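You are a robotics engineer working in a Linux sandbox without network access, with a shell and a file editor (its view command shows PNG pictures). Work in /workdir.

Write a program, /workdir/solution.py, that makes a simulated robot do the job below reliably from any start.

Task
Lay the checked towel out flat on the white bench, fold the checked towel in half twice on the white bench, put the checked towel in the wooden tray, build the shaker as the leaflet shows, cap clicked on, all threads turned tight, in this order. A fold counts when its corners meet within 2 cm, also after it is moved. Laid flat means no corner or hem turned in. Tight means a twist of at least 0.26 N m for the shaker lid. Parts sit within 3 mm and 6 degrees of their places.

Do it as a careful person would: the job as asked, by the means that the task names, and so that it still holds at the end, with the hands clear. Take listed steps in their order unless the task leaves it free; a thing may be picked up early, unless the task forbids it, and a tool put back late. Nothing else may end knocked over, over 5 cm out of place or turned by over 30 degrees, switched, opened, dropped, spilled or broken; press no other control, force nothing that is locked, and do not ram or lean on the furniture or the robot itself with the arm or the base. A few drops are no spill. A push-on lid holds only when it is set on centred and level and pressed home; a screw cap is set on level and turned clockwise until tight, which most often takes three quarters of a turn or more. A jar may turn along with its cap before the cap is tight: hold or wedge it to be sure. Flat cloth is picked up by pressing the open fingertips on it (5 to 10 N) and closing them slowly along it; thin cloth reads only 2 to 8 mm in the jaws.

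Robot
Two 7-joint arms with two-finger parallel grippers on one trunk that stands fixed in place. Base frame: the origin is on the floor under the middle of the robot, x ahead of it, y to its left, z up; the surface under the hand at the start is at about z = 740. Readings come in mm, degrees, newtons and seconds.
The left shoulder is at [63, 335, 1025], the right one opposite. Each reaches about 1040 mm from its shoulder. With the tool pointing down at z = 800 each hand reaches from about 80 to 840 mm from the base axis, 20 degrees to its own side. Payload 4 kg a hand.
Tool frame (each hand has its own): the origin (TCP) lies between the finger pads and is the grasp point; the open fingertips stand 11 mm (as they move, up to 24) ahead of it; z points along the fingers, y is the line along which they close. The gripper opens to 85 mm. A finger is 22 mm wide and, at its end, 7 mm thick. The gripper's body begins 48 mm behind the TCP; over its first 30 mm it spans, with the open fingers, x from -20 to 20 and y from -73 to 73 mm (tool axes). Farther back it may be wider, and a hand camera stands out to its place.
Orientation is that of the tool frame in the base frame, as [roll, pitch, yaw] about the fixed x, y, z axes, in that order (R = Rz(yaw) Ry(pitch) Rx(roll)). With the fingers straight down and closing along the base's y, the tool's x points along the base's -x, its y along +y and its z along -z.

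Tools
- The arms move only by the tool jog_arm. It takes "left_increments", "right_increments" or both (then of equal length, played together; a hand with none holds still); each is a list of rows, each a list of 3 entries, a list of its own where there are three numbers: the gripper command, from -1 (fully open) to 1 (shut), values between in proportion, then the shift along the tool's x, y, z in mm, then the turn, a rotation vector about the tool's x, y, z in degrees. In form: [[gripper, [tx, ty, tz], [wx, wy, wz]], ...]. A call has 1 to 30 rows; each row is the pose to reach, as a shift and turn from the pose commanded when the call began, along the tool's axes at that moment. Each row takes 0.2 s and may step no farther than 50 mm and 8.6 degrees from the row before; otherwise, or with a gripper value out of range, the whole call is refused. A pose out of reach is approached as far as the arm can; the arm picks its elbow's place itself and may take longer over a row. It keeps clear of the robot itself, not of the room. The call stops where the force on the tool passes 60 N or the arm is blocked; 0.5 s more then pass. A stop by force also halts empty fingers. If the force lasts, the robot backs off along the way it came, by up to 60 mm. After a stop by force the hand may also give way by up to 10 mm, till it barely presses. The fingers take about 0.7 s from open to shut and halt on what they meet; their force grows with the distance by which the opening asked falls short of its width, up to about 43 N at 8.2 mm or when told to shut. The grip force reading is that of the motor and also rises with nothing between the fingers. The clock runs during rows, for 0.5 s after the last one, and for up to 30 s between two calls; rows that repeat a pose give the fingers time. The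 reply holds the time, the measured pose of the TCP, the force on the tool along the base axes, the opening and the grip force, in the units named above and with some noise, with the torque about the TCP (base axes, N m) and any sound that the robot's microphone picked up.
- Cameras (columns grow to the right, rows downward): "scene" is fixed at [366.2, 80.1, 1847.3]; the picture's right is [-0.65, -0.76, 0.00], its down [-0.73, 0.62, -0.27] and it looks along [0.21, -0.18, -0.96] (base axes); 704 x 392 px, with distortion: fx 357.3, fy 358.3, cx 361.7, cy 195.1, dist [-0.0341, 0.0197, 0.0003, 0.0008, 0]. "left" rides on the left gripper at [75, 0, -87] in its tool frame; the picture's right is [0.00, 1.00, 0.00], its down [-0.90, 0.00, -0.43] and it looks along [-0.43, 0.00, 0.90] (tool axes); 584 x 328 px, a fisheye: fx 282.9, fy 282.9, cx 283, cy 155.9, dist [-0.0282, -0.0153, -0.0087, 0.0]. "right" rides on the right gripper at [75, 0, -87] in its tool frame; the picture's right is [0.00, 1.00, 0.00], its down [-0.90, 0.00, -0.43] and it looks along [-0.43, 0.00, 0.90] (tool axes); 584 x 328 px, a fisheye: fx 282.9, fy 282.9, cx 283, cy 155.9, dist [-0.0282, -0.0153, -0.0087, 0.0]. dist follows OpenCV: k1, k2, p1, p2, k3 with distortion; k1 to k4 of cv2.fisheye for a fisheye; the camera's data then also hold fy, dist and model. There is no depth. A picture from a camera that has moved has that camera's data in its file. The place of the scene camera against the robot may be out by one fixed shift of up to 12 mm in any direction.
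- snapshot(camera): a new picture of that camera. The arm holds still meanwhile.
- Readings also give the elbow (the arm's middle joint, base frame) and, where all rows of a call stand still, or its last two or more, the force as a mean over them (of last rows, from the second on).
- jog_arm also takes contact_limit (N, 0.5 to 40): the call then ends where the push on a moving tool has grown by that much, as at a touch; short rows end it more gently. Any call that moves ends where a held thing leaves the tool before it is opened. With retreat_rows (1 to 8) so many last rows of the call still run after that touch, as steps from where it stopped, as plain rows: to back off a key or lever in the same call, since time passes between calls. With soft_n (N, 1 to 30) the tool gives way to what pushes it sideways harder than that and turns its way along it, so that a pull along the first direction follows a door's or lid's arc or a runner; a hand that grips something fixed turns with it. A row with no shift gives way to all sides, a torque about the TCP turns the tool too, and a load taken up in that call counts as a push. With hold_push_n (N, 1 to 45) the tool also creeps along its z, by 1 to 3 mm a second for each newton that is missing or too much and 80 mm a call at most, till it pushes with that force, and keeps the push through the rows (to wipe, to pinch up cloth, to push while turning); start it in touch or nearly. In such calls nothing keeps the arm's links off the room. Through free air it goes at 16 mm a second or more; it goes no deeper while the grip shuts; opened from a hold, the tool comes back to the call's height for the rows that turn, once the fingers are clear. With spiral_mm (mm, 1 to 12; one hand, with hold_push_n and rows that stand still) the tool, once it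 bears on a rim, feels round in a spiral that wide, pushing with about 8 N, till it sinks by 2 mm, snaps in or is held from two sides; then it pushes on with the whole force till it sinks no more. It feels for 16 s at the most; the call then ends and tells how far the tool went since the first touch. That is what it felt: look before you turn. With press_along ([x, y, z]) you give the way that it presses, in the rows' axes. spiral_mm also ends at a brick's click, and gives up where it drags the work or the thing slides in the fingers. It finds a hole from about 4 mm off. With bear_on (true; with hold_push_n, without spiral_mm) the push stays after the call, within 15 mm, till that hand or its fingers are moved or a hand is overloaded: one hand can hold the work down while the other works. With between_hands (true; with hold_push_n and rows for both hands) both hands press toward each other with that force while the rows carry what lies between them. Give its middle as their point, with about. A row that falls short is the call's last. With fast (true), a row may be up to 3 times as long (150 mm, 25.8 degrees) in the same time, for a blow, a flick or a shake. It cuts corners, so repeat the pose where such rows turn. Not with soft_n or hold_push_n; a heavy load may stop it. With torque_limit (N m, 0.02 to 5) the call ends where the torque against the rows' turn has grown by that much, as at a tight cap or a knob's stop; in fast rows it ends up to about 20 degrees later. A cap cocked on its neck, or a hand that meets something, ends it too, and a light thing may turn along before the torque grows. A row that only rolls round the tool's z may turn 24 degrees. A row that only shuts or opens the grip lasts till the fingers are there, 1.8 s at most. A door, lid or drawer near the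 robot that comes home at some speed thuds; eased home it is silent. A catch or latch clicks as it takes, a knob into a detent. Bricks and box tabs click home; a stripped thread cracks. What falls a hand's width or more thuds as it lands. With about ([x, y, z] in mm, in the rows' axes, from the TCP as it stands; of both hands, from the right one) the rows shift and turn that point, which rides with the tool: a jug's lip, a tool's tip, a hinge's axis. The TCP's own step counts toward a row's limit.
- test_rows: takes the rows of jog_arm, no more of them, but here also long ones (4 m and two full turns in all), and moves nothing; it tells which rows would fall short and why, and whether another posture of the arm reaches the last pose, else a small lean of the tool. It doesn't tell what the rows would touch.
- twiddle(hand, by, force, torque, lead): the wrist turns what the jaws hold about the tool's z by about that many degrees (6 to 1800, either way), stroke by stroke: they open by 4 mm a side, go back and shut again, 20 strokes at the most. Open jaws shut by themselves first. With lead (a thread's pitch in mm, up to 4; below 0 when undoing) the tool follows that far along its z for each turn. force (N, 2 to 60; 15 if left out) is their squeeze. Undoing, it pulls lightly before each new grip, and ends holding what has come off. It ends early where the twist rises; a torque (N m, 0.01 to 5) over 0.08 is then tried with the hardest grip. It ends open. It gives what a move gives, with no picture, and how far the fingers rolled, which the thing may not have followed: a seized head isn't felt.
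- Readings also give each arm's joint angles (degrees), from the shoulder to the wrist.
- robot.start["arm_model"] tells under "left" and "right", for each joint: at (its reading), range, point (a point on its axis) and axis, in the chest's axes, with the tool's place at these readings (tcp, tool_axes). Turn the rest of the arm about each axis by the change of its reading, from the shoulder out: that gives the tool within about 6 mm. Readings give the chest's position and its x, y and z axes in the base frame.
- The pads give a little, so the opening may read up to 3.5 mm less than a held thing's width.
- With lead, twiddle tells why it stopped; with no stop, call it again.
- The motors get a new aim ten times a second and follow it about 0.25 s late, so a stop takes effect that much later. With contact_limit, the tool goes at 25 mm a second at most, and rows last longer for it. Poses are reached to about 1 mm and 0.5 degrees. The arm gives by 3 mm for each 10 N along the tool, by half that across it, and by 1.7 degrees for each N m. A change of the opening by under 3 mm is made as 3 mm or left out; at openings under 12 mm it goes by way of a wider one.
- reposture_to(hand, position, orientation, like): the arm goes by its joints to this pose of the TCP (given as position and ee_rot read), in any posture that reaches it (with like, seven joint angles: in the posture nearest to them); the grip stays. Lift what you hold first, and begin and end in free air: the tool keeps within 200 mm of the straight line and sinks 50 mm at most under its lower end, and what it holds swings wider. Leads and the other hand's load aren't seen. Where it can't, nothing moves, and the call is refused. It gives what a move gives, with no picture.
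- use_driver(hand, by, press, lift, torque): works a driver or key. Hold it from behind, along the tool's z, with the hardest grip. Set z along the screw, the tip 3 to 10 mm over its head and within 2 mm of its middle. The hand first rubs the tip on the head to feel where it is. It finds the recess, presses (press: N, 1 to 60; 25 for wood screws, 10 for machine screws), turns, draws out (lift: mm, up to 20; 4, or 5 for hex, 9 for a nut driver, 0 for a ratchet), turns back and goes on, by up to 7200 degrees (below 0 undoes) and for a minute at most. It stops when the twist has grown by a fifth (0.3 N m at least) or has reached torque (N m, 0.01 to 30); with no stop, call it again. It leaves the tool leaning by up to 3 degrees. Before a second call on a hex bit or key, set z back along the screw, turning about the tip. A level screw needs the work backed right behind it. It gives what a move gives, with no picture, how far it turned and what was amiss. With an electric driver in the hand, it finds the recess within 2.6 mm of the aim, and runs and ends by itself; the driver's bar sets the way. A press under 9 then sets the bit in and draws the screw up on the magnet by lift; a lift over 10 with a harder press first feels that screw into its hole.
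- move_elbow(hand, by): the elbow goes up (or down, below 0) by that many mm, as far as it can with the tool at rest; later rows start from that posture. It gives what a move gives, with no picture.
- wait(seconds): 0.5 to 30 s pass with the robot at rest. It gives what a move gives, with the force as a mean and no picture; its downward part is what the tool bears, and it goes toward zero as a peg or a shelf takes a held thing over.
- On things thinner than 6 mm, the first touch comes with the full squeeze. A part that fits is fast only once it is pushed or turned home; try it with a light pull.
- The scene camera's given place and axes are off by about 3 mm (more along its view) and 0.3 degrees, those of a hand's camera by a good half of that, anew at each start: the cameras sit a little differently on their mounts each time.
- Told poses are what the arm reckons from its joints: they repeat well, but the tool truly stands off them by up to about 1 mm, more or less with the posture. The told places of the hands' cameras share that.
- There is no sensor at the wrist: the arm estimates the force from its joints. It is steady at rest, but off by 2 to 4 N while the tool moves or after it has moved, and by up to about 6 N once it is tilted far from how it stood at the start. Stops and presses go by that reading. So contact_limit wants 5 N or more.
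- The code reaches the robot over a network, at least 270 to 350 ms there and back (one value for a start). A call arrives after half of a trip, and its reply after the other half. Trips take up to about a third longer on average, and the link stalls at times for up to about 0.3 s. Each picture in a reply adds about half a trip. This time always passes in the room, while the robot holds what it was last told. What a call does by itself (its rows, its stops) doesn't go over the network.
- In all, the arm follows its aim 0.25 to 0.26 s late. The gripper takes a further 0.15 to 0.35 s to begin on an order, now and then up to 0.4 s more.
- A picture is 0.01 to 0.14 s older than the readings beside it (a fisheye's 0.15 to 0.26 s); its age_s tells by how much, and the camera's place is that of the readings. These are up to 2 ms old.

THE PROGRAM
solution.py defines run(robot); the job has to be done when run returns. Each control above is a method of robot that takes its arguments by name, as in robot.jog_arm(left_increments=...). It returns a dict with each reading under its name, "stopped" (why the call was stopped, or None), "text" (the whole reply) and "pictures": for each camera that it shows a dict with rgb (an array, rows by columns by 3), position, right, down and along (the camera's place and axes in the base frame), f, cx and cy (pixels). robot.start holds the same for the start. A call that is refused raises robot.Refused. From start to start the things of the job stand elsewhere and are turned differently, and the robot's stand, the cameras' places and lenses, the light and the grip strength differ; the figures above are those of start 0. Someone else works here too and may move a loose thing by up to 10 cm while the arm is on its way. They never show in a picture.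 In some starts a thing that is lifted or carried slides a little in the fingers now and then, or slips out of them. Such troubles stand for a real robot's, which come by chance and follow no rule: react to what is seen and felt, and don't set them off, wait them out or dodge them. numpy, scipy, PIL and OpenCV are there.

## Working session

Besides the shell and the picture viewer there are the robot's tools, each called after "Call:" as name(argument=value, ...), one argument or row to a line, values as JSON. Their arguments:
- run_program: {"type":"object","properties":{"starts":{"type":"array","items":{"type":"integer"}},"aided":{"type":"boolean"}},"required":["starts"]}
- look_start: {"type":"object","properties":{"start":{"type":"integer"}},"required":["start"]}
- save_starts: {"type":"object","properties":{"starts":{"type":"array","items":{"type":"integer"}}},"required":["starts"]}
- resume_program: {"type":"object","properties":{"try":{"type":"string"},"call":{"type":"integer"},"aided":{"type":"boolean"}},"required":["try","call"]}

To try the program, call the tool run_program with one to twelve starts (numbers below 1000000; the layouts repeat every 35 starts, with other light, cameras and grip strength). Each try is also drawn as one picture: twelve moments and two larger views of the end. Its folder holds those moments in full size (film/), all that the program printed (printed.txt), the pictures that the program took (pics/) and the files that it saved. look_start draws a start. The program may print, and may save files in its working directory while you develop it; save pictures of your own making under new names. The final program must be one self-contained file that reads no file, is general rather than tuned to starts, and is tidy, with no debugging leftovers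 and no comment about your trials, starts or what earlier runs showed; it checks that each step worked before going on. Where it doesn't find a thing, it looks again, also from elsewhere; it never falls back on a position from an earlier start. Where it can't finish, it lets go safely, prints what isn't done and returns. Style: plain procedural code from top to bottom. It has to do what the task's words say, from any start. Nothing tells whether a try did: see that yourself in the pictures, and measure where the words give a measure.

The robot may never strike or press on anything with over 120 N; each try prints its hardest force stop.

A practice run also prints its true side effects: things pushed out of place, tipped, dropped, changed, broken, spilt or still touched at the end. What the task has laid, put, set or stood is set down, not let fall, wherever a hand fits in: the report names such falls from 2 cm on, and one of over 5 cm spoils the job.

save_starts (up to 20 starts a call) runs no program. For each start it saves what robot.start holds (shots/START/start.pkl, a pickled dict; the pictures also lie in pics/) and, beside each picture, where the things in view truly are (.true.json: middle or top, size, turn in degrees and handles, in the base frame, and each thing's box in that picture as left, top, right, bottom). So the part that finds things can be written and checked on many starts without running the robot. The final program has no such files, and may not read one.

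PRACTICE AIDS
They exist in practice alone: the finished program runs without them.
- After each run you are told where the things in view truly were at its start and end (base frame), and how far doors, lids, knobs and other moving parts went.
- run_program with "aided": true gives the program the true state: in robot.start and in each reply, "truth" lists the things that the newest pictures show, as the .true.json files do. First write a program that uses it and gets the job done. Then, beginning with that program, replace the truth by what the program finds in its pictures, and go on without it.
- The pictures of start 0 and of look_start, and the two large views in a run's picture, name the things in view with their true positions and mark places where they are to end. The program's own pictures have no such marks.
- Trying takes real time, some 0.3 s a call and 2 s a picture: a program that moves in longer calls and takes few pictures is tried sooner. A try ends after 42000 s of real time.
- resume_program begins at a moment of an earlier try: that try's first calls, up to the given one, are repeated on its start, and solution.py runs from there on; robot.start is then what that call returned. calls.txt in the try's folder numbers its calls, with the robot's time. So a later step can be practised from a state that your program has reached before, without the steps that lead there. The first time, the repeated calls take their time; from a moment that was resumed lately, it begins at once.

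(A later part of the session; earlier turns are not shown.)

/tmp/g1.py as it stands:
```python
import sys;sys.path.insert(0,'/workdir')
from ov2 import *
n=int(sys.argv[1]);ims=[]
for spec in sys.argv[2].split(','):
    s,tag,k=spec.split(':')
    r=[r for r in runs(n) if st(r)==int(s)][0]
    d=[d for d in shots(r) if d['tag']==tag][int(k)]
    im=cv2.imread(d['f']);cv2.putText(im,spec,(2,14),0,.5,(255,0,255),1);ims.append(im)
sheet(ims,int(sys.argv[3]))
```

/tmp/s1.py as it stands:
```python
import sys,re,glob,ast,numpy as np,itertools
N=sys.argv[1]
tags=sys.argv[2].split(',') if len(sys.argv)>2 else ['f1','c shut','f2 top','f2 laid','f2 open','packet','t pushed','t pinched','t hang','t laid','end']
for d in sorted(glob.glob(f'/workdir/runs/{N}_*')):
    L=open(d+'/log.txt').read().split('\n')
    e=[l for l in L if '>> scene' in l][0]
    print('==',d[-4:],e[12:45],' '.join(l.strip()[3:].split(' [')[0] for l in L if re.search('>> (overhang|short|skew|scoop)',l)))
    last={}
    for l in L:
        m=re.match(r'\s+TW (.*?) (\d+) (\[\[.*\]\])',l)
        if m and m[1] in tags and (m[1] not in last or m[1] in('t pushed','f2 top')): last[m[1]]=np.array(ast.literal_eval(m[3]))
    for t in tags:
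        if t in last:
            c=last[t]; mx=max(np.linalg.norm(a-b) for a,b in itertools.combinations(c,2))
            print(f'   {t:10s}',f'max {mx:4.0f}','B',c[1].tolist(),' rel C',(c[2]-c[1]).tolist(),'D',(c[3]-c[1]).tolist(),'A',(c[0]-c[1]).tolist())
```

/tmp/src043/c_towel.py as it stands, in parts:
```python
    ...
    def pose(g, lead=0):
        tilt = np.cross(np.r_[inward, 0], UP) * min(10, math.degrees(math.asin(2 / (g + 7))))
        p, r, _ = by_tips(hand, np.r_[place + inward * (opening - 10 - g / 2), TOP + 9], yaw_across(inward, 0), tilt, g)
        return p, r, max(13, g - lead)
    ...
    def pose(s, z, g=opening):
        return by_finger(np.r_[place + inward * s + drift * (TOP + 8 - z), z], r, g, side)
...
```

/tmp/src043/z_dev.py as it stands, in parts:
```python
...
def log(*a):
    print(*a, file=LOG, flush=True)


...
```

```bash
cd /workdir; grep -l "seat lid 87[79]" runs/0[34]*/log.txt; for s in 1058 1062; do awk '/c shut/{on=1} /t pushed/{on=0} on' runs/043_start$s/log.txt | grep -v "^   AT\|^   LF\|^   TR" | sed -e 's/ q \[.*\] el \[[^]]*\]//' | cut -c1-170; echo; done
```

```text
runs/040_start1037/log.txt
runs/040_start1043/log.txt
68 snap left 3.7 c shut
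   TW c shut 68 [[373, 49, 779], [363, -238, 740], [363, -245, 741], [371, 47, 778]] 0.51 779.0
69 t 174.6 r [565.5, 30.9, 786.9] [180, 15, 0] F [2.8, -0.2, -0.1] gap 0.0 24.4 fold_along/take_left_side 
70 t 176.6 l [383.3, 26.5, 823.1] [165, 0, 0] F [-0.5, 2.0, 0.3] gap 2.3 32.8 take_left_side/carry 
71 t 178.0 r [580.5, 50.0, 860.5] [-180, 0, 0] F [1.3, 1.8, -0.9] gap 80.5 0.1 fold_along/take_left_side 
72 snap right 80.5 rod
   TW rod 72 [[384, 30, 833], [357, -229, 736], [357, -236, 737], [383, 29, 831]] 0.48 834.0
    >> rod end moved [-2.  2.]
73 t 179.6 r [568.1, 57.4, 811.4] [178, 0, -2] F [1.0, -0.5, 0.6] gap 44.4 0.0 take_left_side/scoop 
74 t 182.0 r [567.7, 56.1, 768.5] [178, 0, -2] F [1.5, 0.2, 1.1] gap 44.4 0.0 take_left_side/scoop 
75 snap right 44.4 scoop
   TW scoop 75 [[384, 30, 833], [357, -229, 736], [357, -236, 737], [383, 29, 831]] 0.48 834.0
76 t 185.6 r [569.0, 47.1, 765.2] [175, 0, -2] F [1.3, 3.9, 9.3] gap 13.6 6.0 scoop/bear 
77 t 192.4 r [568.6, 46.2, 765.6] [174, 0, -2] F [0.6, 3.7, 7.8] gap 7.6 14.6 scoop/clamp 
78 t 193.9 r [568.8, 45.3, 767.6] [174, 0, -3] F [1.0, 2.0, 7.7] gap 3.9 32.8 scoop/clamp 
    >> scoop 3.9
79 snap right 3.9 scooped
   TW scooped 79 [[384, 30, 833], [361, -220, 739], [362, -227, 740], [383, 29, 831]] 0.44 834.0
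80 t 196.3 l [393.4, 41.4, 818.1] [165, 0, 0] F [0.9, 2.8, 2.3] gap 2.3 33.2 flap/carry 
80 t 196.3 r [587.6, 40.4, 807.1] [170, 0, 0] F [0.2, 0.1, 0.4] gap 2.3 32.6 flap/carry 
81 t 198.7 l [393.8, 114.4, 837.9] [170, 0, 0] F [3.4, 1.2, 0.6] gap 2.3 33.1 flap/carry 
81 t 198.7 r [596.4, 134.5, 840.2] [178, -3, 0] F [-1.6, -0.7, 0.5] gap 2.3 32.7 flap/carry 
82 t 200.7 l [396.2, 38.4, 893.2] [-180, 0, 0] F [5.0, 2.3, 0.2] gap 2.3 32.9 flap/carry 
82 t 200.7 r [601.0, 56.7, 892.0] [180, 0, 0] F [-2.0, 1.2, 0.0] gap 2.3 32.9 flap/carry 
83 snap left 2.3 f2 top
   TW f2 top 83 [[397, 39, 905], [397, -118, 741], [398, -124, 742], [396, 38, 902]] 0.32 907.0
84 snap right 2.3 f2 top
   TW f2 top 84 [[397, 39, 905], [397, -118, 741], [398, -124, 742], [396, 39, 902]] 0.32 907.0
    >> base [420.08788967 -89.38118342] [618.36592992 -99.30070726]
    >> corners [ 394. -120.] [ 620. -131.]
85 t 202.8 l [402.5, 47.4, 891.9] [180, 0, 0] F [5.7, 1.1, 1.5] gap 2.3 32.5 flap/carry 
85 t 202.8 r [607.5, 28.5, 894.8] [-180, 0, 0] F [-3.8, 1.0, 0.1] gap 2.3 32.6 flap/carry 
    >> corners [ 394. -120.] [ 620. -131.]
86 t 204.4 l [402.9, 6.2, 864.4] [-167, 0, 0] F [6.9, 1.2, 1.1] gap 2.3 32.4 flap/carry 
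86 t 204.4 r [607.3, -13.0, 885.5] [-165, 0, 0] F [-5.0, 0.3, 0.3] gap 2.3 33.1 flap/carry 
    >> corners [ 394. -120.] [ 620. -131.]
87 t 206.2 l [402.7, -38.6, 823.9] [-154, 0, 0] F [6.1, -0.8, 0.4] gap 2.3 32.5 flap/carry 
87 t 206.2 r [604.3, -59.8, 861.8] [-150, 0, 0] F [-3.1, 0.6, -0.6] gap 2.3 32.5 flap/carry 
88 snap left 2.3 f2 pull
   TW f2 pull 88 [[403, -43, 834], [397, -111, 741], [397, -117, 742], [403, -42, 831]] 0.27 864.0
89 snap right 2.3 f2 pull
   TW f2 pull 89 [[403, -43, 834], [397, -111, 741], [397, -117, 742], [403, -42, 831]] 0.27 864.0
    >> outer [[46.0, 4.0], [186.0, -9.0]]
    >> corners [ 394. -112.] [ 620. -144.]
90 t 208.7 l [401.8, -62.3, 797.1] [-149, 0, 0] F [6.6, -1.0, 0.3] gap 2.3 32.6 flap/carry 
90 t 208.7 r [601.4, -102.8, 831.1] [-144, 0, 0] F [-5.1, 1.6, -0.5] gap 2.3 32.6 flap/carry 
91 snap left 2.3 f2 pull
   TW f2 pull 91 [[403, -68, 807], [397, -111, 741], [397, -117, 742], [402, -66, 804]] 0.26 833.0
92 snap right 2.3 f2 pull
   TW f2 pull 92 [[403, -68, 808], [397, -111, 741], [397, -117, 742], [402, -66, 804]] 0.26 833.0
    >> outer [[44.0, 0.0], [204.0, 0.0]]
    >> corners [ 394. -112.] [ 620. -143.]
93 t 211.0 l [403.1, -78.0, 779.9] [-146, 0, 0] F [6.3, -1.1, 1.6] gap 2.3 32.4 flap/carry 
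93 t 211.0 r [604.8, -119.2, 803.4] [-141, 0, 0] F [-4.7, 1.8, 0.8] gap 2.3 32.9 flap/carry 
94 snap left 2.3 f2 low
   TW f2 low 94 [[404, -84, 790], [397, -111, 741], [397, -116, 742], [403, -83, 786]] 0.25 805.0
    >> corners [ 394. -108.] [ 620. -143.]
95 t 212.6 l [403.1, -80.5, 773.6] [-145, 0, 0] F [6.8, -1.0, 0.6] gap 2.3 32.9 flap/carry 
95 t 212.6 r [605.0, -125.9, 780.9] [-140, 0, 0] F [-5.1, 1.3, 1.0] gap 2.3 32.5 flap/carry 
96 snap left 2.3 f2 low
   TW f2 low 96 [[404, -87, 783], [396, -110, 741], [397, -116, 742], [403, -85, 779]] 0.25 784.0
    >> corners [ 394. -102.] [ 620. -143.]
97 t 214.2 l [402.9, -75.6, 771.8] [-145, 0, 0] F [7.3, -2.1, -0.3] gap 2.3 32.7 flap/carry 
97 t 214.2 r [603.7, -126.6, 773.5] [-140, 0, 0] F [-5.4, 0.2, 0.9] gap 2.3 32.7 flap/carry 
98 snap left 2.3 f2 laid
   TW f2 laid 98 [[403, -82, 782], [396, -110, 741], [397, -116, 742], [403, -80, 778]] 0.25 782.0
99 t 218.4 r [613.6, -156.5, 855.0] [-140, 0, 0] F [2.2, 1.0, 0.3] gap 25.5 0.0 fold_along/slide_off 
100 snap right 25.5 f2 far off
   TW f2 far off 100 [[400, -82, 780], [396, -110, 741], [397, -116, 742], [399, -80, 776]] 0.27 780.0
101 t 222.7 l [352.9, -70.6, 824.3] [-145, 0, 0] F [0.4, 0.6, -1.4] gap 13.1 0.1 fold_along/slide_off 
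102 snap left 13.1 f2 open
   TW f2 open 102 [[388, -85, 750], [396, -110, 741], [397, -116, 742], [389, -91, 746]] 0.28 767.0
103 t 225.5 l [474.7, 198.9, 960.6] [180, 0, 0] F [1.0, 0.5, 1.3] gap 85.1 0.1 dev_run/fold_along 
104 t 228.2 r [531.8, -22.6, 968.8] [180, 0, 0] F [0.0, 0.0, -0.2] gap 85.1 0.0 fold_along/check_packet 
105 snap right 85.1 packet
   TW packet 105 [[388, -85, 750], [396, -110, 741], [397, -116, 742], [389, -91, 746]] 0.28 767.0
    >> packet [1 4 4 4 4 4 0 0]
    >> STEP putting the towel in the tray 228.2
106 t 233.8 l [603.3, 194.1, 1019.5] [180, 0, -90] F [0.4, -1.6, 0.6] gap 85.1 0.0 look_at_tray/swing 
107 snap left 85.1 tray
   TW tray 107 [[388, -85, 750], [396, -110, 741], [397, -116, 742], [389, -91, 746]] 0.28 767.0
    >> tray (array([603.00497904, 244.34264615]), np.float64(-10.5))
108 t 237.1 r [662.5, -239.2, 960.4] [-180, 0, 0] F [1.3, -0.5, -0.8] gap 69.9 0.1 put_in_tray/take_packet 
109 t 244.0 l [369.0, -70.8, 869.5] [-138, 0, -90] F [0.8, 1.0, 0.6] gap 85.1 0.1 take_packet/swing 
110 t 246.8 r [660.8, -70.5, 757.5] [-180, 0, 0] F [1.5, 0.0, 0.8] gap 69.9 0.1 put_in_tray/take_packet 

68 snap left 2.5 c shut
   TW c shut 68 [[328, 50, 779], [317, -240, 741], [316, -244, 743], [324, 50, 781]] 0.51 781.0
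69 t 176.7 r [513.2, 33.3, 786.9] [180, 15, 0] F [0.7, 1.1, 0.7] gap 0.0 25.4 fold_along/take_left_side 
70 t 178.9 l [332.7, 26.2, 822.9] [165, 0, 0] F [-0.2, 2.6, 0.6] gap 2.5 31.5 take_left_side/carry 
71 t 180.7 r [527.5, 54.0, 860.7] [-180, 0, 0] F [0.1, 1.2, 2.0] gap 80.1 0.2 fold_along/take_left_side 
72 snap right 80.1 rod
   TW rod 72 [[339, 30, 837], [317, -239, 741], [316, -243, 743], [335, 29, 838]] 0.47 838.0
    >> rod end moved [2. 2.]
73 t 182.4 r [520.0, 59.0, 810.5] [178, 0, -1] F [-0.1, 0.2, 1.6] gap 44.0 0.0 take_left_side/scoop 
74 t 184.8 r [518.6, 58.7, 769.7] [178, 0, -1] F [1.4, 0.7, 1.9] gap 44.0 0.0 take_left_side/scoop 
75 snap right 44.0 scoop
   TW scoop 75 [[339, 30, 837], [317, -239, 741], [316, -243, 743], [335, 30, 838]] 0.47 838.0
76 t 188.7 r [521.4, 49.4, 765.2] [175, 0, -1] F [0.4, 1.6, 10.4] gap 11.2 0.8 scoop/bear 
77 t 195.4 r [521.2, 48.9, 765.7] [175, 0, -1] F [1.1, 2.1, 6.4] gap 5.9 4.3 scoop/clamp 
78 t 201.9 r [520.2, 48.0, 765.9] [175, 0, -1] F [-0.3, 0.5, 7.6] gap 3.6 11.4 scoop/clamp 
79 t 203.7 r [519.9, 46.9, 765.9] [174, 0, -1] F [0.9, 0.1, 6.4] gap 2.5 32.2 scoop/clamp 
    >> scoop 2.5
80 snap right 2.5 scooped
   TW scooped 80 [[339, 30, 837], [320, -233, 741], [319, -236, 743], [335, 29, 838]] 0.46 838.0
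81 t 206.2 l [342.3, 42.8, 817.4] [165, 0, 0] F [1.2, 1.6, -0.7] gap 2.5 31.9 flap/carry 
81 t 206.2 r [540.8, 43.2, 810.8] [170, 1, 0] F [1.1, 0.1, 0.8] gap 2.5 32.1 flap/carry 
82 t 208.6 l [342.0, 118.4, 838.8] [170, 0, 0] F [1.6, 1.2, -0.3] gap 2.5 32.1 flap/carry 
82 t 208.6 r [549.9, 139.7, 838.3] [175, 0, 0] F [0.8, -1.1, 1.4] gap 2.5 31.8 flap/carry 
83 t 210.7 l [346.0, 42.9, 893.5] [-180, 0, 0] F [1.1, 1.8, -0.2] gap 2.5 32.0 flap/carry 
83 t 210.7 r [554.0, 60.1, 894.4] [-180, 0, 0] F [0.8, 1.3, 0.3] gap 2.5 31.6 flap/carry 
84 snap left 2.5 f2 top
   TW f2 top 84 [[352, 43, 909], [339, -122, 741], [337, -125, 743], [348, 42, 909]] 0.32 909.0
85 snap right 2.5 f2 top
   TW f2 top 85 [[352, 43, 909], [339, -122, 741], [337, -125, 743], [348, 42, 909]] 0.32 909.0
    >> base [358.94201723 -90.62038777] [ 561.85768526 -105.45969447]
    >> corners [ 332. -121.] [ 563. -138.]
86 t 213.0 l [340.1, 46.9, 890.3] [180, 0, 0] F [1.1, 0.8, 0.3] gap 2.5 32.3 flap/carry 
86 t 213.0 r [548.4, 22.6, 894.4] [-180, 0, 0] F [1.3, -0.2, 1.2] gap 2.5 31.5 flap/carry 
    >> corners [ 332. -121.] [ 563. -138.]
87 t 214.8 l [340.6, 5.9, 863.2] [-167, 0, 0] F [2.4, 1.6, 2.2] gap 2.5 32.3 flap/carry 
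87 t 214.8 r [548.2, -19.3, 886.2] [-165, 0, 0] F [1.2, 0.2, 0.6] gap 2.5 32.0 flap/carry 
    >> corners [ 332. -121.] [ 563. -138.]
88 t 216.6 l [340.7, -39.7, 824.0] [-154, 0, 0] F [2.5, 2.7, 1.6] gap 2.5 31.5 flap/carry 
88 t 216.6 r [544.4, -65.8, 862.1] [-150, 0, 0] F [2.5, 1.6, 0.2] gap 2.5 31.4 flap/carry 
89 snap left 2.5 f2 pull
   TW f2 pull 89 [[347, -46, 838], [339, -122, 741], [337, -125, 743], [343, -46, 837]] 0.27 860.0
90 snap right 2.5 f2 pull
   TW f2 pull 90 [[346, -46, 838], [339, -122, 741], [337, -125, 743], [343, -46, 837]] 0.27 860.0
    >> outer [[45.0, -1.0], [188.0, -2.0]]
    >> corners [ 332. -121.] [ 563. -140.]
91 t 219.4 l [340.4, -70.6, 796.2] [-149, 0, 0] F [2.1, 3.0, 1.5] gap 2.5 31.9 flap/carry 
91 t 219.4 r [545.6, -99.8, 832.5] [-145, 0, 0] F [2.6, 1.8, 1.7] gap 2.5 31.7 flap/carry 
92 snap left 2.5 f2 pull
   TW f2 pull 92 [[346, -78, 810], [339, -122, 741], [337, -125, 743], [342, -78, 809]] 0.26 830.0
93 snap right 2.5 f2 pull
   TW f2 pull 93 [[346, -78, 810], [339, -122, 741], [337, -125, 743], [342, -78, 809]] 0.26 830.0
    >> outer [[45.0, -0.0], [208.0, -1.0]]
    >> corners [ 332. -121.] [ 563. -140.]
94 t 221.8 l [340.5, -87.0, 781.2] [-146, 0, 0] F [2.6, 2.6, 1.9] gap 2.5 31.6 flap/carry 
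94 t 221.8 r [547.5, -116.4, 802.5] [-141, 0, 0] F [3.6, 0.2, 2.0] gap 2.5 31.9 flap/carry 
95 snap left 2.5 f2 low
   TW f2 low 95 [[346, -95, 795], [339, -122, 741], [337, -125, 743], [342, -95, 793]] 0.26 800.0
    >> corners [ 332. -121.] [ 563. -140.]
96 t 223.6 l [340.8, -92.9, 772.8] [-145, 0, 0] F [2.4, 3.5, 1.3] gap 2.5 32.0 flap/carry 
96 t 223.6 r [547.4, -123.0, 780.1] [-140, 0, 0] F [2.9, 0.7, 1.6] gap 2.5 32.0 flap/carry 
97 snap left 2.5 f2 low
   TW f2 low 97 [[347, -102, 786], [337, -119, 741], [336, -122, 743], [343, -102, 785]] 0.27 786.0
    >> corners [ 332. -115.] [ 563. -140.]
98 t 225.3 l [340.6, -89.8, 772.5] [-145, 0, 0] F [1.5, 2.4, 1.4] gap 2.5 32.0 flap/carry 
98 t 225.3 r [548.1, -123.5, 773.9] [-140, 0, 0] F [3.4, 2.0, 1.0] gap 2.5 32.0 flap/carry 
99 snap left 2.5 f2 laid
   TW f2 laid 99 [[346, -99, 786], [337, -117, 741], [336, -120, 743], [343, -99, 784]] 0.27 786.0
100 t 229.7 r [554.6, -150.1, 854.9] [-140, 0, 0] F [2.7, 1.0, 0.3] gap 26.3 0.1 fold_along/slide_off 
101 snap right 26.3 f2 far off
   TW f2 far off 101 [[346, -98, 785], [337, -117, 741], [336, -120, 743], [342, -99, 784]] 0.27 785.0
102 t 234.2 l [295.1, -84.8, 826.8] [-145, 0, 0] F [1.6, 2.5, 1.9] gap 13.2 0.0 fold_along/slide_off 
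103 snap left 13.2 f2 open
   TW f2 open 103 [[338, -111, 752], [337, -117, 741], [336, -119, 743], [334, -119, 744]] 0.27 766.0
104 t 237.2 l [411.4, 185.4, 960.1] [180, 0, 0] F [-0.1, 0.6, -0.1] gap 84.8 0.1 dev_run/fold_along 
105 t 239.2 r [471.0, -36.7, 970.2] [180, 0, 0] F [-0.1, -1.4, 0.3] gap 84.8 0.1 fold_along/check_packet 
106 snap right 84.8 packet
   TW packet 106 [[338, -111, 752], [337, -117, 741], [336, -119, 743], [334, -119, 744]] 0.27 766.0
    >> packet [4 4 4 4 4 0 0 0]
    >> STEP putting the towel in the tray 239.2
107 t 244.9 l [600.8, 154.3, 1020.3] [-180, 0, -90] F [0.8, 1.5, 1.8] gap 84.8 0.1 look_at_tray/swing 
108 snap left 84.8 tray
   TW tray 108 [[338, -111, 752], [337, -117, 741], [336, -119, 743], [334, -119, 744]] 0.27 766.0
    >> tray (array([601.06130282, 204.44805706]), np.float64(-3.0))
109 t 247.6 r [596.1, -236.9, 958.7] [-180, 0, 0] F [0.6, 1.0, 3.0] gap 70.8 0.1 put_in_tray/take_packet 
110 t 254.5 l [318.4, -85.3, 870.2] [-138, 0, -90] F [1.2, 2.6, 0.1] gap 84.8 0.0 take_packet/swing 
111 t 257.3 r [596.7, -66.2, 758.0] [-180, 0, 0] F [1.7, 0.0, 1.1] gap 70.8 0.1 put_in_tray/take_packet 
```

```bash
cd /workdir; python3 /tmp/s1.py 043 "f1,f2 laid,f2 open,t pushed,t pinched,t hang,t laid,end" | cut -c1-150
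```

```text
== 1052  [ 594. -200.] 383.1 [836, 844] ( overhang 2.3 scoop 4.7 short 22 short 22 short 3 overhang 4.7
   f1         max  323 B [368, -344, 741]  rel C [2, -8, 0] D [-7, 306, -3] A [-9, 315, -7]
   f2 laid    max   53 B [404, -220, 741]  rel C [-2, -1, 2] D [0, 25, 46] A [-1, 26, 46]
   f2 open    max   17 B [404, -220, 741]  rel C [-2, -1, 2] D [-10, 4, 3] A [-10, 10, 10]
   t pushed   max   17 B [365, -213, 741]  rel C [-2, -1, 1] D [-10, 4, 2] A [-9, 11, 10]
   t pinched  max   19 B [373, -210, 765]  rel C [-2, 0, 4] D [-8, 4, 12] A [-8, 10, 14]
   t hang     max   18 B [846, 87, 1047]  rel C [-1, 0, 4] D [-5, 5, 13] A [-4, 11, 14]
   t laid     max   19 B [599, 81, 776]  rel C [-1, -1, 4] D [-4, 4, 13] A [-3, 10, 16]
   end        max   16 B [581, 81, 747]  rel C [0, 0, 2] D [-7, 4, 3] A [-7, 12, 7]
== 1054  [539. -97.] 329.5 [773, 805] (ar overhang 2.4 scoop 3.5 short 22 short 22 short 5 overhang 4.5
   f1         max  321 B [315, -242, 740]  rel C [1, -5, 1] D [-4, 307, -6] A [-7, 316, -10]
   f2 laid    max   48 B [351, -105, 741]  rel C [1, 0, 2] D [14, 15, 43] A [11, 15, 44]
   f2 open    max   11 B [351, -105, 741]  rel C [1, 0, 2] D [5, -5, 3] A [0, 5, 5]
   t pushed   max   11 B [310, -116, 737]  rel C [1, 0, 2] D [6, -4, 8] A [0, 5, 10]
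   t pinched  max   12 B [318, -114, 764]  rel C [0, 1, 2] D [1, -5, 1] A [0, 3, 10]
   t hang     max   11 B [738, 242, 1051]  rel C [1, 1, 1] D [4, -5, 0] A [4, 4, 7]
   t laid     max   11 B [498, 151, 774]  rel C [0, 1, 1] D [2, -4, 1] A [1, 4, 9]
   end        max   14 B [483, 146, 747]  rel C [1, 2, 2] D [4, -4, 2] A [-5, 6, 5]
== 1055  [ 590. -149.] 380.7 [826, 850] ( overhang 2.8 scoop 2.4 short 21 short 8 overhang 4.4
   f1         max  317 B [366, -297, 738]  rel C [4, -3, 3] D [-6, 308, 0] A [-9, 314, -2]
   f2 laid    max   49 B [381, -168, 741]  rel C [2, -2, 1] D [11, 8, 44] A [15, 8, 46]
   f2 open    max   14 B [380, -166, 741]  rel C [2, -2, 1] D [5, -13, 1] A [7, -9, 4]
   t pushed   max   17 B [361, -161, 733]  rel C [1, -3, 6] D [4, -14, 8] A [5, -10, 11]
   t pinched  max   14 B [368, -160, 768]  rel C [2, -1, 0] D [2, -14, 0] A [4, -10, 1]
   t hang     max   14 B [704, 141, 1054]  rel C [1, -1, -1] D [2, -14, -1] A [4, -10, -2]
   t laid     max   14 B [451, 90, 778]  rel C [1, -1, -1] D [3, -14, 0] A [4, -10, 0]
   end        max   14 B [429, 86, 747]  rel C [4, 1, 2] D [7, -12, 3] A [7, -7, 5]
== 1056  [540. -95.] 329.7 [777, 818] (ar overhang 2.9 scoop 2.9 short 22 short 11 overhang 4.3
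   f1         max  322 B [314, -239, 739]  rel C [1, -7, 1] D [-5, 306, -3] A [-6, 315, -5]
   f2 laid    max   50 B [329, -103, 741]  rel C [0, -4, 1] D [13, 11, 43] A [16, 10, 46]
   f2 open    max   11 B [329, -100, 741]  rel C [-1, -5, 2] D [2, -10, 2] A [4, -9, 4]
   t pushed   max   11 B [307, -102, 736]  rel C [-1, -4, 2] D [2, -10, 5] A [4, -8, 7]
   t pinched  max   15 B [315, -101, 768]  rel C [-1, -4, 2] D [1, -11, 2] A [10, -5, 10]
   t hang     max   15 B [725, 219, 1053]  rel C [0, -5, 1] D [7, -11, 0] A [14, -6, 1]
   t laid     max   16 B [468, 189, 778]  rel C [0, -5, 2] D [1, -12, 2] A [13, -6, 8]
   end        max   11 B [449, 185, 747]  rel C [1, -3, 1] D [4, -10, 2] A [4, -6, 5]
== 1058  [ 593. -100.] 380.9 [828, 804] ( overhang 3.7 scoop 3.9 short 22 short 22 short 6 overhang 4.4
   f1         max  324 B [366, -243, 741]  rel C [2, -10, 0] D [-5, 304, -7] A [-5, 314, -11]
   f2 laid    max   53 B [396, -110, 741]  rel C [1, -6, 1] D [7, 30, 37] A [7, 28, 41]
   f2 open    max   33 B [396, -110, 741]  rel C [1, -6, 1] D [-7, 19, 5] A [-8, 25, 9]
   t pushed   max   33 B [361, -104, 739]  rel C [0, -6, 2] D [-7, 19, 6] A [-7, 25, 9]
   t pinched  max   28 B [365, -101, 760]  rel C [-1, -4, 1] D [-2, 12, 16] A [-4, 16, 21]
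   t hang     max   27 B [745, 184, 1048]  rel C [0, -5, 1] D [5, 12, 13] A [6, 16, 17]
   t laid     max   30 B [491, 188, 770]  rel C [-1, -5, -1] D [2, 12, 13] A [2, 17, 19]
   end        max   27 B [479, 187, 747]  rel C [3, -5, 1] D [-3, 12, 4] A [-5, 20, 8]
== 1062  [539. -95.] 330.6 [772, 731] (ar overhang 2.5 scoop 2.5 short 22 short 16 overhang 4.5
   f1         max  322 B [317, -241, 741]  rel C [2, -9, 1] D [-7, 305, -6] A [-5, 313, -10]
   f2 laid    max   49 B [337, -117, 741]  rel C [-1, -3, 2] D [6, 18, 43] A [9, 18, 45]
   f2 open    max   13 B [337, -117, 741]  rel C [-1, -2, 2] D [-3, -2, 3] A [1, 6, 11]
   t pushed   max   13 B [315, -119, 741]  rel C [-2, -2, 1] D [-4, -2, 3] A [0, 6, 11]
   t pinched  max   15 B [319, -116, 753]  rel C [-4, -2, 5] D [-2, -4, 14] A [1, 3, 15]
   t hang     max   13 B [749, 168, 1042]  rel C [-1, -2, 5] D [4, -4, 12] A [6, 4, 11]
   t laid     max   16 B [500, 135, 763]  rel C [-2, -3, 4] D [-1, -4, 13] A [3, 3, 15]
   end        max   10 B [492, 133, 747]  rel C [-1, -1, 2] D [-5, -3, 3] A [-6, 5, 7]
== 1074  [ 490. -144.] 282.0 [730, 697] ( overhang 3.0 scoop 3.0 short 22 short 18 overhang 4.8
   f1         max  321 B [268, -292, 741]  rel C [1, -8, 1] D [-7, 304, -7] A [-5, 313, -12]
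   f2 laid    max   45 B [285, -156, 741]  rel C [1, -5, 1] D [11, 13, 39] A [10, 12, 42]
   f2 open    max   11 B [285, -156, 741]  rel C [1, -5, 1] D [4, -8, 3] A [3, 1, 10]
   t pushed   max   12 B [264, -159, 741]  rel C [1, -5, 1] D [4, -8, 2] A [3, 1, 10]
   t pinched  max   10 B [277, -157, 765]  rel C [-1, -5, 1] D [0, -8, 4] A [-2, 0, 9]
   t hang     max    9 B [703, 105, 1046]  rel C [0, -5, 1] D [1, -7, 4] A [2, 0, 8]
   t laid     max   10 B [448, 103, 772]  rel C [-1, -5, 1] D [-1, -7, 5] A [-1, 0, 10]
   end        max   14 B [433, 102, 747]  rel C [0, -4, 1] D [-1, -8, 2] A [-6, 4, 8]
== 1076  [ 590. -149.] 383.7 [841, 841] ( overhang 2.8 scoop 6.3 scoop 3.1 short 22 short 18 overhang 4.5
   f1         max  323 B [371, -305, 741]  rel C [2, -9, 2] D [-10, 304, -3] A [-10, 314, -5]
   f2 laid    max   49 B [395, -161, 741]  rel C [-1, -3, 2] D [5, 18, 42] A [7, 17, 45]
   f2 open    max    8 B [395, -161, 741]  rel C [-1, -3, 2] D [-3, -1, 4] A [-3, 4, 6]
   t pushed   max    7 B [367, -157, 741]  rel C [-1, -3, 2] D [-4, -2, 4] A [-3, 3, 6]
   t pinched  max   13 B [376, -156, 764]  rel C [-1, -2, 2] D [-5, -2, 9] A [-5, 4, 11]
   t hang     max   13 B [774, 208, 1048]  rel C [1, -2, 3] D [0, -1, 11] A [-1, 6, 11]
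   t laid     max   12 B [550, 86, 773]  rel C [1, -3, 1] D [0, -3, 9] A [-3, 3, 11]
   end        max   12 B [537, 80, 747]  rel C [1, -2, 2] D [-4, -3, 5] A [-8, 5, 5]
== 1077  [591. -49.] 383.0 [836, 844] (ar overhang 2.4 scoop 2.7 short 22 short 22 short 10 overhang 4.4
   f1         max  322 B [369, -189, 741]  rel C [1, -9, 1] D [-6, 302, -4] A [-8, 313, -7]
   f2 laid    max   67 B [398, -53, 741]  rel C [-2, -3, 2] D [23, 16, 51] A [23, 29, 55]
   f2 open    max   11 B [398, -53, 741]  rel C [-2, -3, 2] D [4, -9, 5] A [3, -1, 6]
   t pushed   max   12 B [363, -46, 740]  rel C [-2, -3, 2] D [4, -9, 6] A [3, -1, 7]
   t pinched  max   17 B [366, -42, 759]  rel C [-2, -2, 2] D [6, -13, 9] A [9, -6, 13]
   t hang     max   13 B [791, 274, 1048]  rel C [2, -1, 4] D [9, -9, 4] A [9, -1, 6]
   t laid     max   15 B [551, 195, 771]  rel C [3, -1, 4] D [8, -10, 7] A [9, -2, 10]
   end        max   12 B [538, 191, 747]  rel C [3, 0, 2] D [6, -9, 5] A [2, -1, 6]
== 1081  [ 541. -144.] 330.8 [796, 804] ( overhang 2.9 scoop 2.9 short 16 short 8 overhang 4.4
   f1         max  320 B [317, -288, 741]  rel C [1, -6, 1] D [-7, 306, -6] A [-8, 314, -9]
   f2 laid    max   46 B [329, -166, 741]  rel C [-1, -3, 2] D [4, 17, 38] A [5, 15, 43]
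   f2 open    max    6 B [329, -166, 741]  rel C [-1, -3, 2] D [-1, -1, 5] A [0, 2, 6]
   t pushed   max    8 B [312, -164, 739]  rel C [0, -4, 1] D [-1, -1, 5] A [0, 2, 7]
   t pinched  max   10 B [321, -162, 764]  rel C [-2, -2, 4] D [-4, -2, 8] A [-3, 2, 9]
   t hang     max    9 B [735, 187, 1048]  rel C [1, -1, 4] D [2, -1, 8] A [2, 3, 8]
   t laid     max   10 B [488, 123, 772]  rel C [-1, -2, 4] D [-1, -2, 8] A [-1, 1, 10]
   end        max    7 B [472, 119, 747]  rel C [1, -1, 1] D [-1, -2, 4] A [-2, 4, 5]
== 1083  [ 588. -200.] 382.5 [822, 822] ( overhang 2.4 scoop 3.6 short 22 short 22 short 16 overhang 4.1
   f1         max  322 B [369, -342, 741]  rel C [2, -8, 0] D [-7, 306, -3] A [-9, 314, -6]
   f2 laid    max   53 B [403, -218, 741]  rel C [-2, 2, 1] D [6, 23, 47] A [7, 24, 47]
   f2 open    max   14 B [403, -218, 741]  rel C [-2, 2, 1] D [-8, 2, 5] A [-6, 10, 8]
   t pushed   max   13 B [359, -213, 736]  rel C [-1, 2, 1] D [-8, 2, 4] A [-6, 10, 5]
   t pinched  max   15 B [369, -211, 768]  rel C [-1, 2, 3] D [-5, 2, 10] A [-5, 9, 11]
   t hang     max   15 B [728, 72, 1051]  rel C [1, 2, 4] D [1, 2, 12] A [3, 9, 11]
   t laid     max   15 B [475, 74, 778]  rel C [0, 2, 3] D [-3, 1, 11] A [-1, 9, 12]
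   end        max   12 B [454, 74, 747]  rel C [3, 2, 2] D [-3, 1, 4] A [-1, 11, 5]
== 1084  [588. -48.] 378.6 [824, 816] (ar overhang 2.5 scoop 2.8 short 22 short 18 overhang 4.5
   f1         max  323 B [367, -186, 741]  rel C [0, -11, 0] D [-6, 301, -5] A [-7, 312, -9]
   f2 laid    max   62 B [391, -53, 741]  rel C [-2, -5, 1] D [21, 13, 52] A [20, 21, 53]
   f2 open    max   15 B [391, -53, 741]  rel C [-2, -5, 1] D [9, -12, 3] A [8, -5, 6]
   t pushed   max   16 B [362, -50, 738]  rel C [-2, -4, 1] D [8, -12, 6] A [7, -5, 8]
   t pinched  max   17 B [369, -48, 766]  rel C [-1, -4, 2] D [8, -15, -1] A [9, -8, 4]
   t hang     max   17 B [811, 264, 1046]  rel C [0, -4, 3] D [7, -15, -4] A [9, -8, 0]
   t laid     max   15 B [564, 226, 776]  rel C [-1, -4, 3] D [4, -14, -5] A [12, -8, 2]
   end        max   22 B [544, 224, 747]  rel C [2, -4, 1] D [15, -15, 4] A [13, -8, 6]
```

```bash
cd /workdir; cat > /tmp/n1.py <<'E'
import sys,re,glob,ast,numpy as np
from scipy.spatial.transform import Rotation as R
rows=[]
for d in sorted(glob.glob('/workdir/runs/0[34]*')):
    n=int(d.split('/')[-1][:3])
    if n<int(sys.argv[1]): continue
    L=open(d+'/log.txt').read().split('\n')
    try: e=[l for l in L if '>> scene' in l][0]
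    except: continue
    mid=[float(v) for v in re.search(r'\[\s*(\S+)\s+(\S+?)\s*\]',e).groups()];edge=float(re.search(r'\] (\S+)',e)[1])
    T={};P={};F={};pose={};cs=[]
    for l in L:
        k=re.match(r'\d+ t \S+ (\w) (\[.*?\]) (\[.*?\]) F (\[.*?\])',l)
        if k: pose[k[1]]=[np.array(ast.literal_eval(v),float) for v in k.groups()[1:]]
        k=re.match(r'\s+TW (.*?) (\d+) (\[\[.*\]\])',l)
        if k: T[k[1]]=np.array(ast.literal_eval(k[3]),float);P[k[1]]=dict(pose)
        k=re.search(r'>> corners \[\s*(\S+)\s+(\S+)\] \[\s*(\S+)\s+(\S+)\]',l)
        if k: cs.append(np.array(k.groups(),float))
    if 'f2 open' not in T: continue
    tip=lambda p:p[0]+24*R.from_euler('xyz',p[1],degrees=True).as_matrix()[:,2]
    tl,tr=tip(P['f2 laid']['l']),tip(P['f2 laid']['r'])
    o,la=T['f2 open'],T['f2 laid'];top=(o[0]+o[3])/2;base=(o[1]+o[2])/2;held=(la[0]+la[3])/2
    ten=(P['f2 laid']['l'][2][0]-P['f2 laid']['r'][2][0])/2
    f=lambda v:' '.join(f'{a:4.0f}' for a in v)
    print(d.split('/')[-1].replace('_start',' ').ljust(9),f'e{edge:4.0f} y{mid[1]:5.0f}','pitch',f(P['c shut']['l'][1][1:2]),'| off',f((top-base)[:2]),'| held-tip',f(held-tl),'| flop',f((top-held)[:2]),'| top-tip',f((top-tl)[:2]),'| base-est',f(base[:2]-cs[-1][:2]),'se',f([cs[-1][1]-cs[-3][1]]),'true',f([base[1]-(T['f2 pull'][1,1]+T['f2 pull'][2,1])/2 if 'f2 pull' in T else 0]),'| ten',f([ten]),'skew',f([(tr-tl)[1]]),'span',f([np.linalg.norm(tr-tl)]),'A-D',f((o[0]-o[3])[:2]))
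E
python3 /tmp/n1.py 39
```

```text
039 1018  e 379 y  -97 pitch   10 | off   -4   12 | held-tip    8  -23   35 | flop  -18  -18 | top-tip   -9  -42 | base-est    2  -12 se  -10 true  -10 | ten    0 skew  -32 span  199 A-D   -2   -2
039 1024  e 281 y -198 pitch   10 | off   -4    4 | held-tip    2  -20   33 | flop  -10  -14 | top-tip   -8  -34 | base-est    2    4 se   -2 true    0 | ten    0 skew  -20 span  196 A-D    0   12
039 1025  e 281 y  -97 pitch   11 | off   14  -20 | held-tip   14  -22   40 | flop  -12  -24 | top-tip    1  -46 | base-est   -5   16 se   -8 true   17 | ten   -1 skew  -32 span  201 A-D   -1    4
039 1026  e 283 y -193 pitch   10 | off   -6    2 | held-tip   -2  -21   34 | flop   -9  -18 | top-tip  -11  -39 | base-est    2    2 se   -4 true    2 | ten    0 skew  -23 span  196 A-D   -1    9
039 1028  e 281 y  -99 pitch   11 | off   -6    4 | held-tip    3  -21   31 | flop  -10  -14 | top-tip   -6  -36 | base-est    6    4 se   -2 true    4 | ten   -0 skew  -23 span  198 A-D   -3   13
039 1031  e 330 y -146 pitch   11 | off    2    2 | held-tip    9  -24   35 | flop  -20  -32 | top-tip  -11  -56 | base-est   -5  -18 se   -3 true   -9 | ten   -2 skew  -41 span  200 A-D    5    5
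039 1033  e 379 y  -44 pitch   11 | off   -0    6 | held-tip    0  -19   27 | flop  -10  -14 | top-tip  -10  -33 | base-est    0    3 se    0 true    4 | ten    1 skew  -39 span  197 A-D    0    6
039 1035  e 232 y -149 pitch   10 | off    1    2 | held-tip   11  -27   38 | flop  -20  -18 | top-tip   -9  -45 | base-est   -2   -4 se  -12 true   -6 | ten    0 skew  -37 span  202 A-D   -3   -1
039 1044  e 381 y  -46 pitch   11 | off    2  -10 | held-tip    3  -23   34 | flop   -7  -26 | top-tip   -4  -49 | base-est    1    3 se   -9 true   -4 | ten    3 skew  -20 span  198 A-D   -7   17
039 1045  e 230 y  -94 pitch   12 | off   -4    1 | held-tip    1  -22   32 | flop  -10  -24 | top-tip   -8  -46 | base-est    4   -4 se    0 true   -1 | ten    2 skew  -32 span  194 A-D    1    1
039 17    e 229 y -195 pitch   10 | off   -2   -0 | held-tip    8  -23   33 | flop  -11  -16 | top-tip   -4  -40 | base-est    2    4 se  -13 true    0 | ten   -1 skew  -22 span  208 A-D    3    4
040 1015  e 330 y -102 pitch   11 | off    9    3 | held-tip   10  -24   34 | flop  -18  -13 | top-tip   -8  -37 | base-est   -2    0 se  -12 true    0 | ten    2 skew  -65 span  204 A-D   -4    4
040 1016  e 380 y  -96 pitch   10 | off    1    5 | held-tip    2  -21   30 | flop   -8  -22 | top-tip   -5  -43 | base-est    4   -8 se  -11 true   -4 | ten    1 skew  -32 span  203 A-D   -1   12
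040 1022  e 330 y  -97 pitch   10 | off   -4   10 | held-tip   -1  -21   30 | flop  -10  -16 | top-tip  -10  -37 | base-est    4   -4 se  -11 true    0 | ten   -0 skew  -37 span  200 A-D    1    9
040 1029  e 279 y  -95 pitch   10 | off    0   10 | held-tip    1  -20   27 | flop  -12  -13 | top-tip  -11  -33 | base-est    1   -2 se   -8 true    2 | ten    0 skew  -53 span  202 A-D    0   10
040 1030  e 382 y -147 pitch   11 | off   -2    9 | held-tip    1  -20   29 | flop   -9  -14 | top-tip   -8  -33 | base-est    3    0 se  -14 true    0 | ten   -2 skew  -35 span  202 A-D   -1    5
040 1036  e 332 y -148 pitch   10 | off   14    3 | held-tip   14  -25   39 | flop  -14  -14 | top-tip   -1  -39 | base-est   -5   -0 se  -13 true   -3 | ten    3 skew  -49 span  207 A-D    1   -3
040 1037  e 330 y -119 pitch   10 | off    0   -2 | held-tip    0  -23   32 | flop  -10  -14 | top-tip  -10  -37 | base-est   -2    8 se  -11 true    8 | ten   -0 skew  -30 span  202 A-D   -2   11
040 1038  e 332 y -199 pitch   10 | off    4   -8 | held-tip   13  -18   47 | flop  -16  -34 | top-tip   -2  -52 | base-est    0   -2 se   -7 true    1 | ten    0 skew  -29 span  211 A-D    1    7
040 1040  e 380 y -148 pitch   11 | off   -1   20 | held-tip    4  -24   33 | flop  -15   -8 | top-tip  -11  -32 | base-est   -0  -10 se  -14 true   -4 | ten    1 skew  -46 span  203 A-D    1    1
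040 1042  e 382 y  -49 pitch   11 | off    2   14 | held-tip   -1  -21   30 | flop   -9  -18 | top-tip  -10  -39 | base-est   -2  -11 se   -9 true    0 | ten    1 skew  -46 span  197 A-D    4   -2
040 1043  e 328 y -146 pitch   11 | off   -6   14 | held-tip    0  -22   30 | flop   -9   -8 | top-tip   -9  -29 | base-est    5   -2 se  -13 true    1 | ten    1 skew  -36 span  202 A-D   -1    7
040 1047  e 382 y  -47 pitch   10 | off    3   13 | held-tip    3  -24   33 | flop  -13  -16 | top-tip  -10  -39 | base-est   -2  -10 se  -12 true   -7 | ten    0 skew  -46 span  205 A-D    5   -5
041 0     e 331 y  -94 pitch   11 | off    3   -2 | held-tip    7  -23   32 | flop  -16  -14 | top-tip   -9  -37 | base-est   -2    2 se    7 true    7 | ten    9 skew  -30 span  211 A-D   -3    5
041 1     e 383 y  -99 pitch   10 | off    8  -14 | held-tip    7  -24   35 | flop   -7  -20 | top-tip   -0  -44 | base-est    0    7 se    0 true    2 | ten   -1 skew   -6 span  211 A-D    1    1
041 14    e 279 y  -98 pitch   11 | off    1    6 | held-tip    4  -22   32 | flop  -24  -12 | top-tip  -20  -35 | base-est  -12   -3 se   15 true   -6 | ten    9 skew  -26 span  210 A-D   -3   -3
041 17    e 229 y -195 pitch   11 | off   -0   -8 | held-tip    1  -23   32 | flop   -5  -16 | top-tip   -4  -39 | base-est    6    6 se    0 true   -0 | ten    0 skew  -12 span  210 A-D    0    2
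041 2     e 382 y -199 pitch   10 | off   -2   -5 | held-tip   -1  -17   36 | flop   -8  -21 | top-tip   -9  -38 | base-est    2    4 se    1 true    4 | ten    2 skew  -20 span  208 A-D    1    2
041 20    e 230 y -151 pitch   11 | off    0    4 | held-tip   -0  -19   28 | flop   -6  -14 | top-tip   -7  -33 | base-est    2   -2 se    7 true    2 | ten   -1 skew  -22 span  211 A-D    2    6
041 21    e 328 y -149 pitch   11 | off   -2   -6 | held-tip   -0  -20   30 | flop   -4  -16 | top-tip   -5  -35 | base-est    6    8 se    1 true    4 | ten    1 skew   -7 span  211 A-D   -1    6
041 23    e 330 y -198 pitch   11 | off    0   -4 | held-tip   -1  -19   36 | flop   -6  -21 | top-tip   -6  -40 | base-est    2    1 se    2 true    1 | ten    0 skew  -13 span  206 A-D    0    4
041 27    e 381 y  -49 pitch   10 | off    4   -8 | held-tip    6  -23   32 | flop   -8  -16 | top-tip   -2  -40 | base-est    2    5 se    6 true   10 | ten   -2 skew  -32 span  211 A-D    1    7
041 28    e 331 y -153 pitch   10 | off    4  -36 | held-tip    6  -19   34 | flop  -15  -21 | top-tip   -9  -40 | base-est   -3   33 se    3 true   -4 | ten   13 skew    4 span  207 A-D   -3    4
041 32    e 381 y  -49 pitch   11 | off    1   -4 | held-tip    2  -22   32 | flop   -6  -16 | top-tip   -5  -38 | base-est    2    3 se    5 true    5 | ten    0 skew  -18 span  207 A-D   -3    9
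041 9     e 281 y -201 pitch   10 | off    6   -8 | held-tip    9  -22   33 | flop  -12  -16 | top-tip   -2  -38 | base-est    1    6 se    8 true   10 | ten    2 skew  -36 span  211 A-D   -1    4
043 1052  e 383 y -200 pitch   10 | off   -9    8 | held-tip   -4  -16   34 | flop  -10  -18 | top-tip  -13  -35 | base-est    5   -2 se    3 true    2 | ten    5 skew  -25 span  208 A-D    0    6
043 1054  e 330 y  -97 pitch   10 | off    2    0 | held-tip    6  -23   32 | flop  -10  -15 | top-tip   -4  -38 | base-est    2    2 se    5 true    9 | ten    1 skew  -42 span  211 A-D   -5   10
043 1055  e 381 y -149 pitch   10 | off    5  -10 | held-tip    5  -22   34 | flop   -8  -17 | top-tip   -3  -39 | base-est    1   10 se    2 true    4 | ten   -0 skew  -24 span  210 A-D    2    4
043 1056  e 330 y  -95 pitch   10 | off    4   -7 | held-tip    3  -23   33 | flop  -12  -17 | top-tip   -8  -40 | base-est   -2    6 se   10 true   16 | ten   -0 skew  -42 span  208 A-D    2    1
043 1058  e 381 y -100 pitch   10 | off   -8   25 | held-tip    0  -19   28 | flop  -14   -7 | top-tip  -14  -26 | base-est    2  -11 se   10 true    1 | ten    6 skew  -49 span  207 A-D   -1    6
043 1062  e 331 y  -95 pitch   10 | off   -0    3 | held-tip    4  -23   32 | flop   -8  -16 | top-tip   -5  -39 | base-est    4   -3 se    6 true    6 | ten   -1 skew  -32 span  210 A-D    4    8
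043 1074  e 282 y -144 pitch   10 | off    3   -1 | held-tip    2  -20   29 | flop   -7  -16 | top-tip   -5  -36 | base-est    0    4 se    8 true   11 | ten    1 skew  -30 span  210 A-D   -1    9
043 1076  e 384 y -149 pitch   10 | off   -2    3 | held-tip    2  -22   32 | flop   -9  -16 | top-tip   -7  -38 | base-est    4   -0 se    3 true    4 | ten    5 skew  -35 span  205 A-D    0    5
043 1077  e 383 y  -49 pitch   11 | off    4   -4 | held-tip   16  -21   42 | flop  -20  -28 | top-tip   -3  -49 | base-est    1   -6 se    9 true    2 | ten    4 skew  -43 span  210 A-D   -1    8
043 1081  e 331 y -144 pitch   10 | off    0    2 | held-tip   -1  -20   29 | flop   -5  -16 | top-tip   -6  -36 | base-est    4    2 se    2 true    2 | ten    2 skew  -26 span  210 A-D    1    3
043 1083  e 382 y -200 pitch   11 | off   -6    5 | held-tip   -2  -16   35 | flop  -14  -18 | top-tip  -15  -34 | base-est    0    1 se    2 true    2 | ten    7 skew  -31 span  208 A-D    2    8
043 1084  e 379 y  -48 pitch   10 | off   10   -6 | held-tip   16  -22   42 | flop  -12  -26 | top-tip    4  -47 | base-est    4   -2 se    4 true    0 | ten    1 skew  -35 span  210 A-D   -1    7
```

```bash
cd /workdir; for n in 039 040 041 043; do echo $n $(ls runs/${n}_*/pics/*.png 2>/dev/null | wc -l); done; python3 /tmp/g1.py 43 "1058:f2 low:0,1058:f2 low:1,1084:f2 low:0,1084:f2 low:1,1062:f2 low:0,1062:f2 low:1" 2
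```

```text
039 656
040 746
041 534
043 768
```

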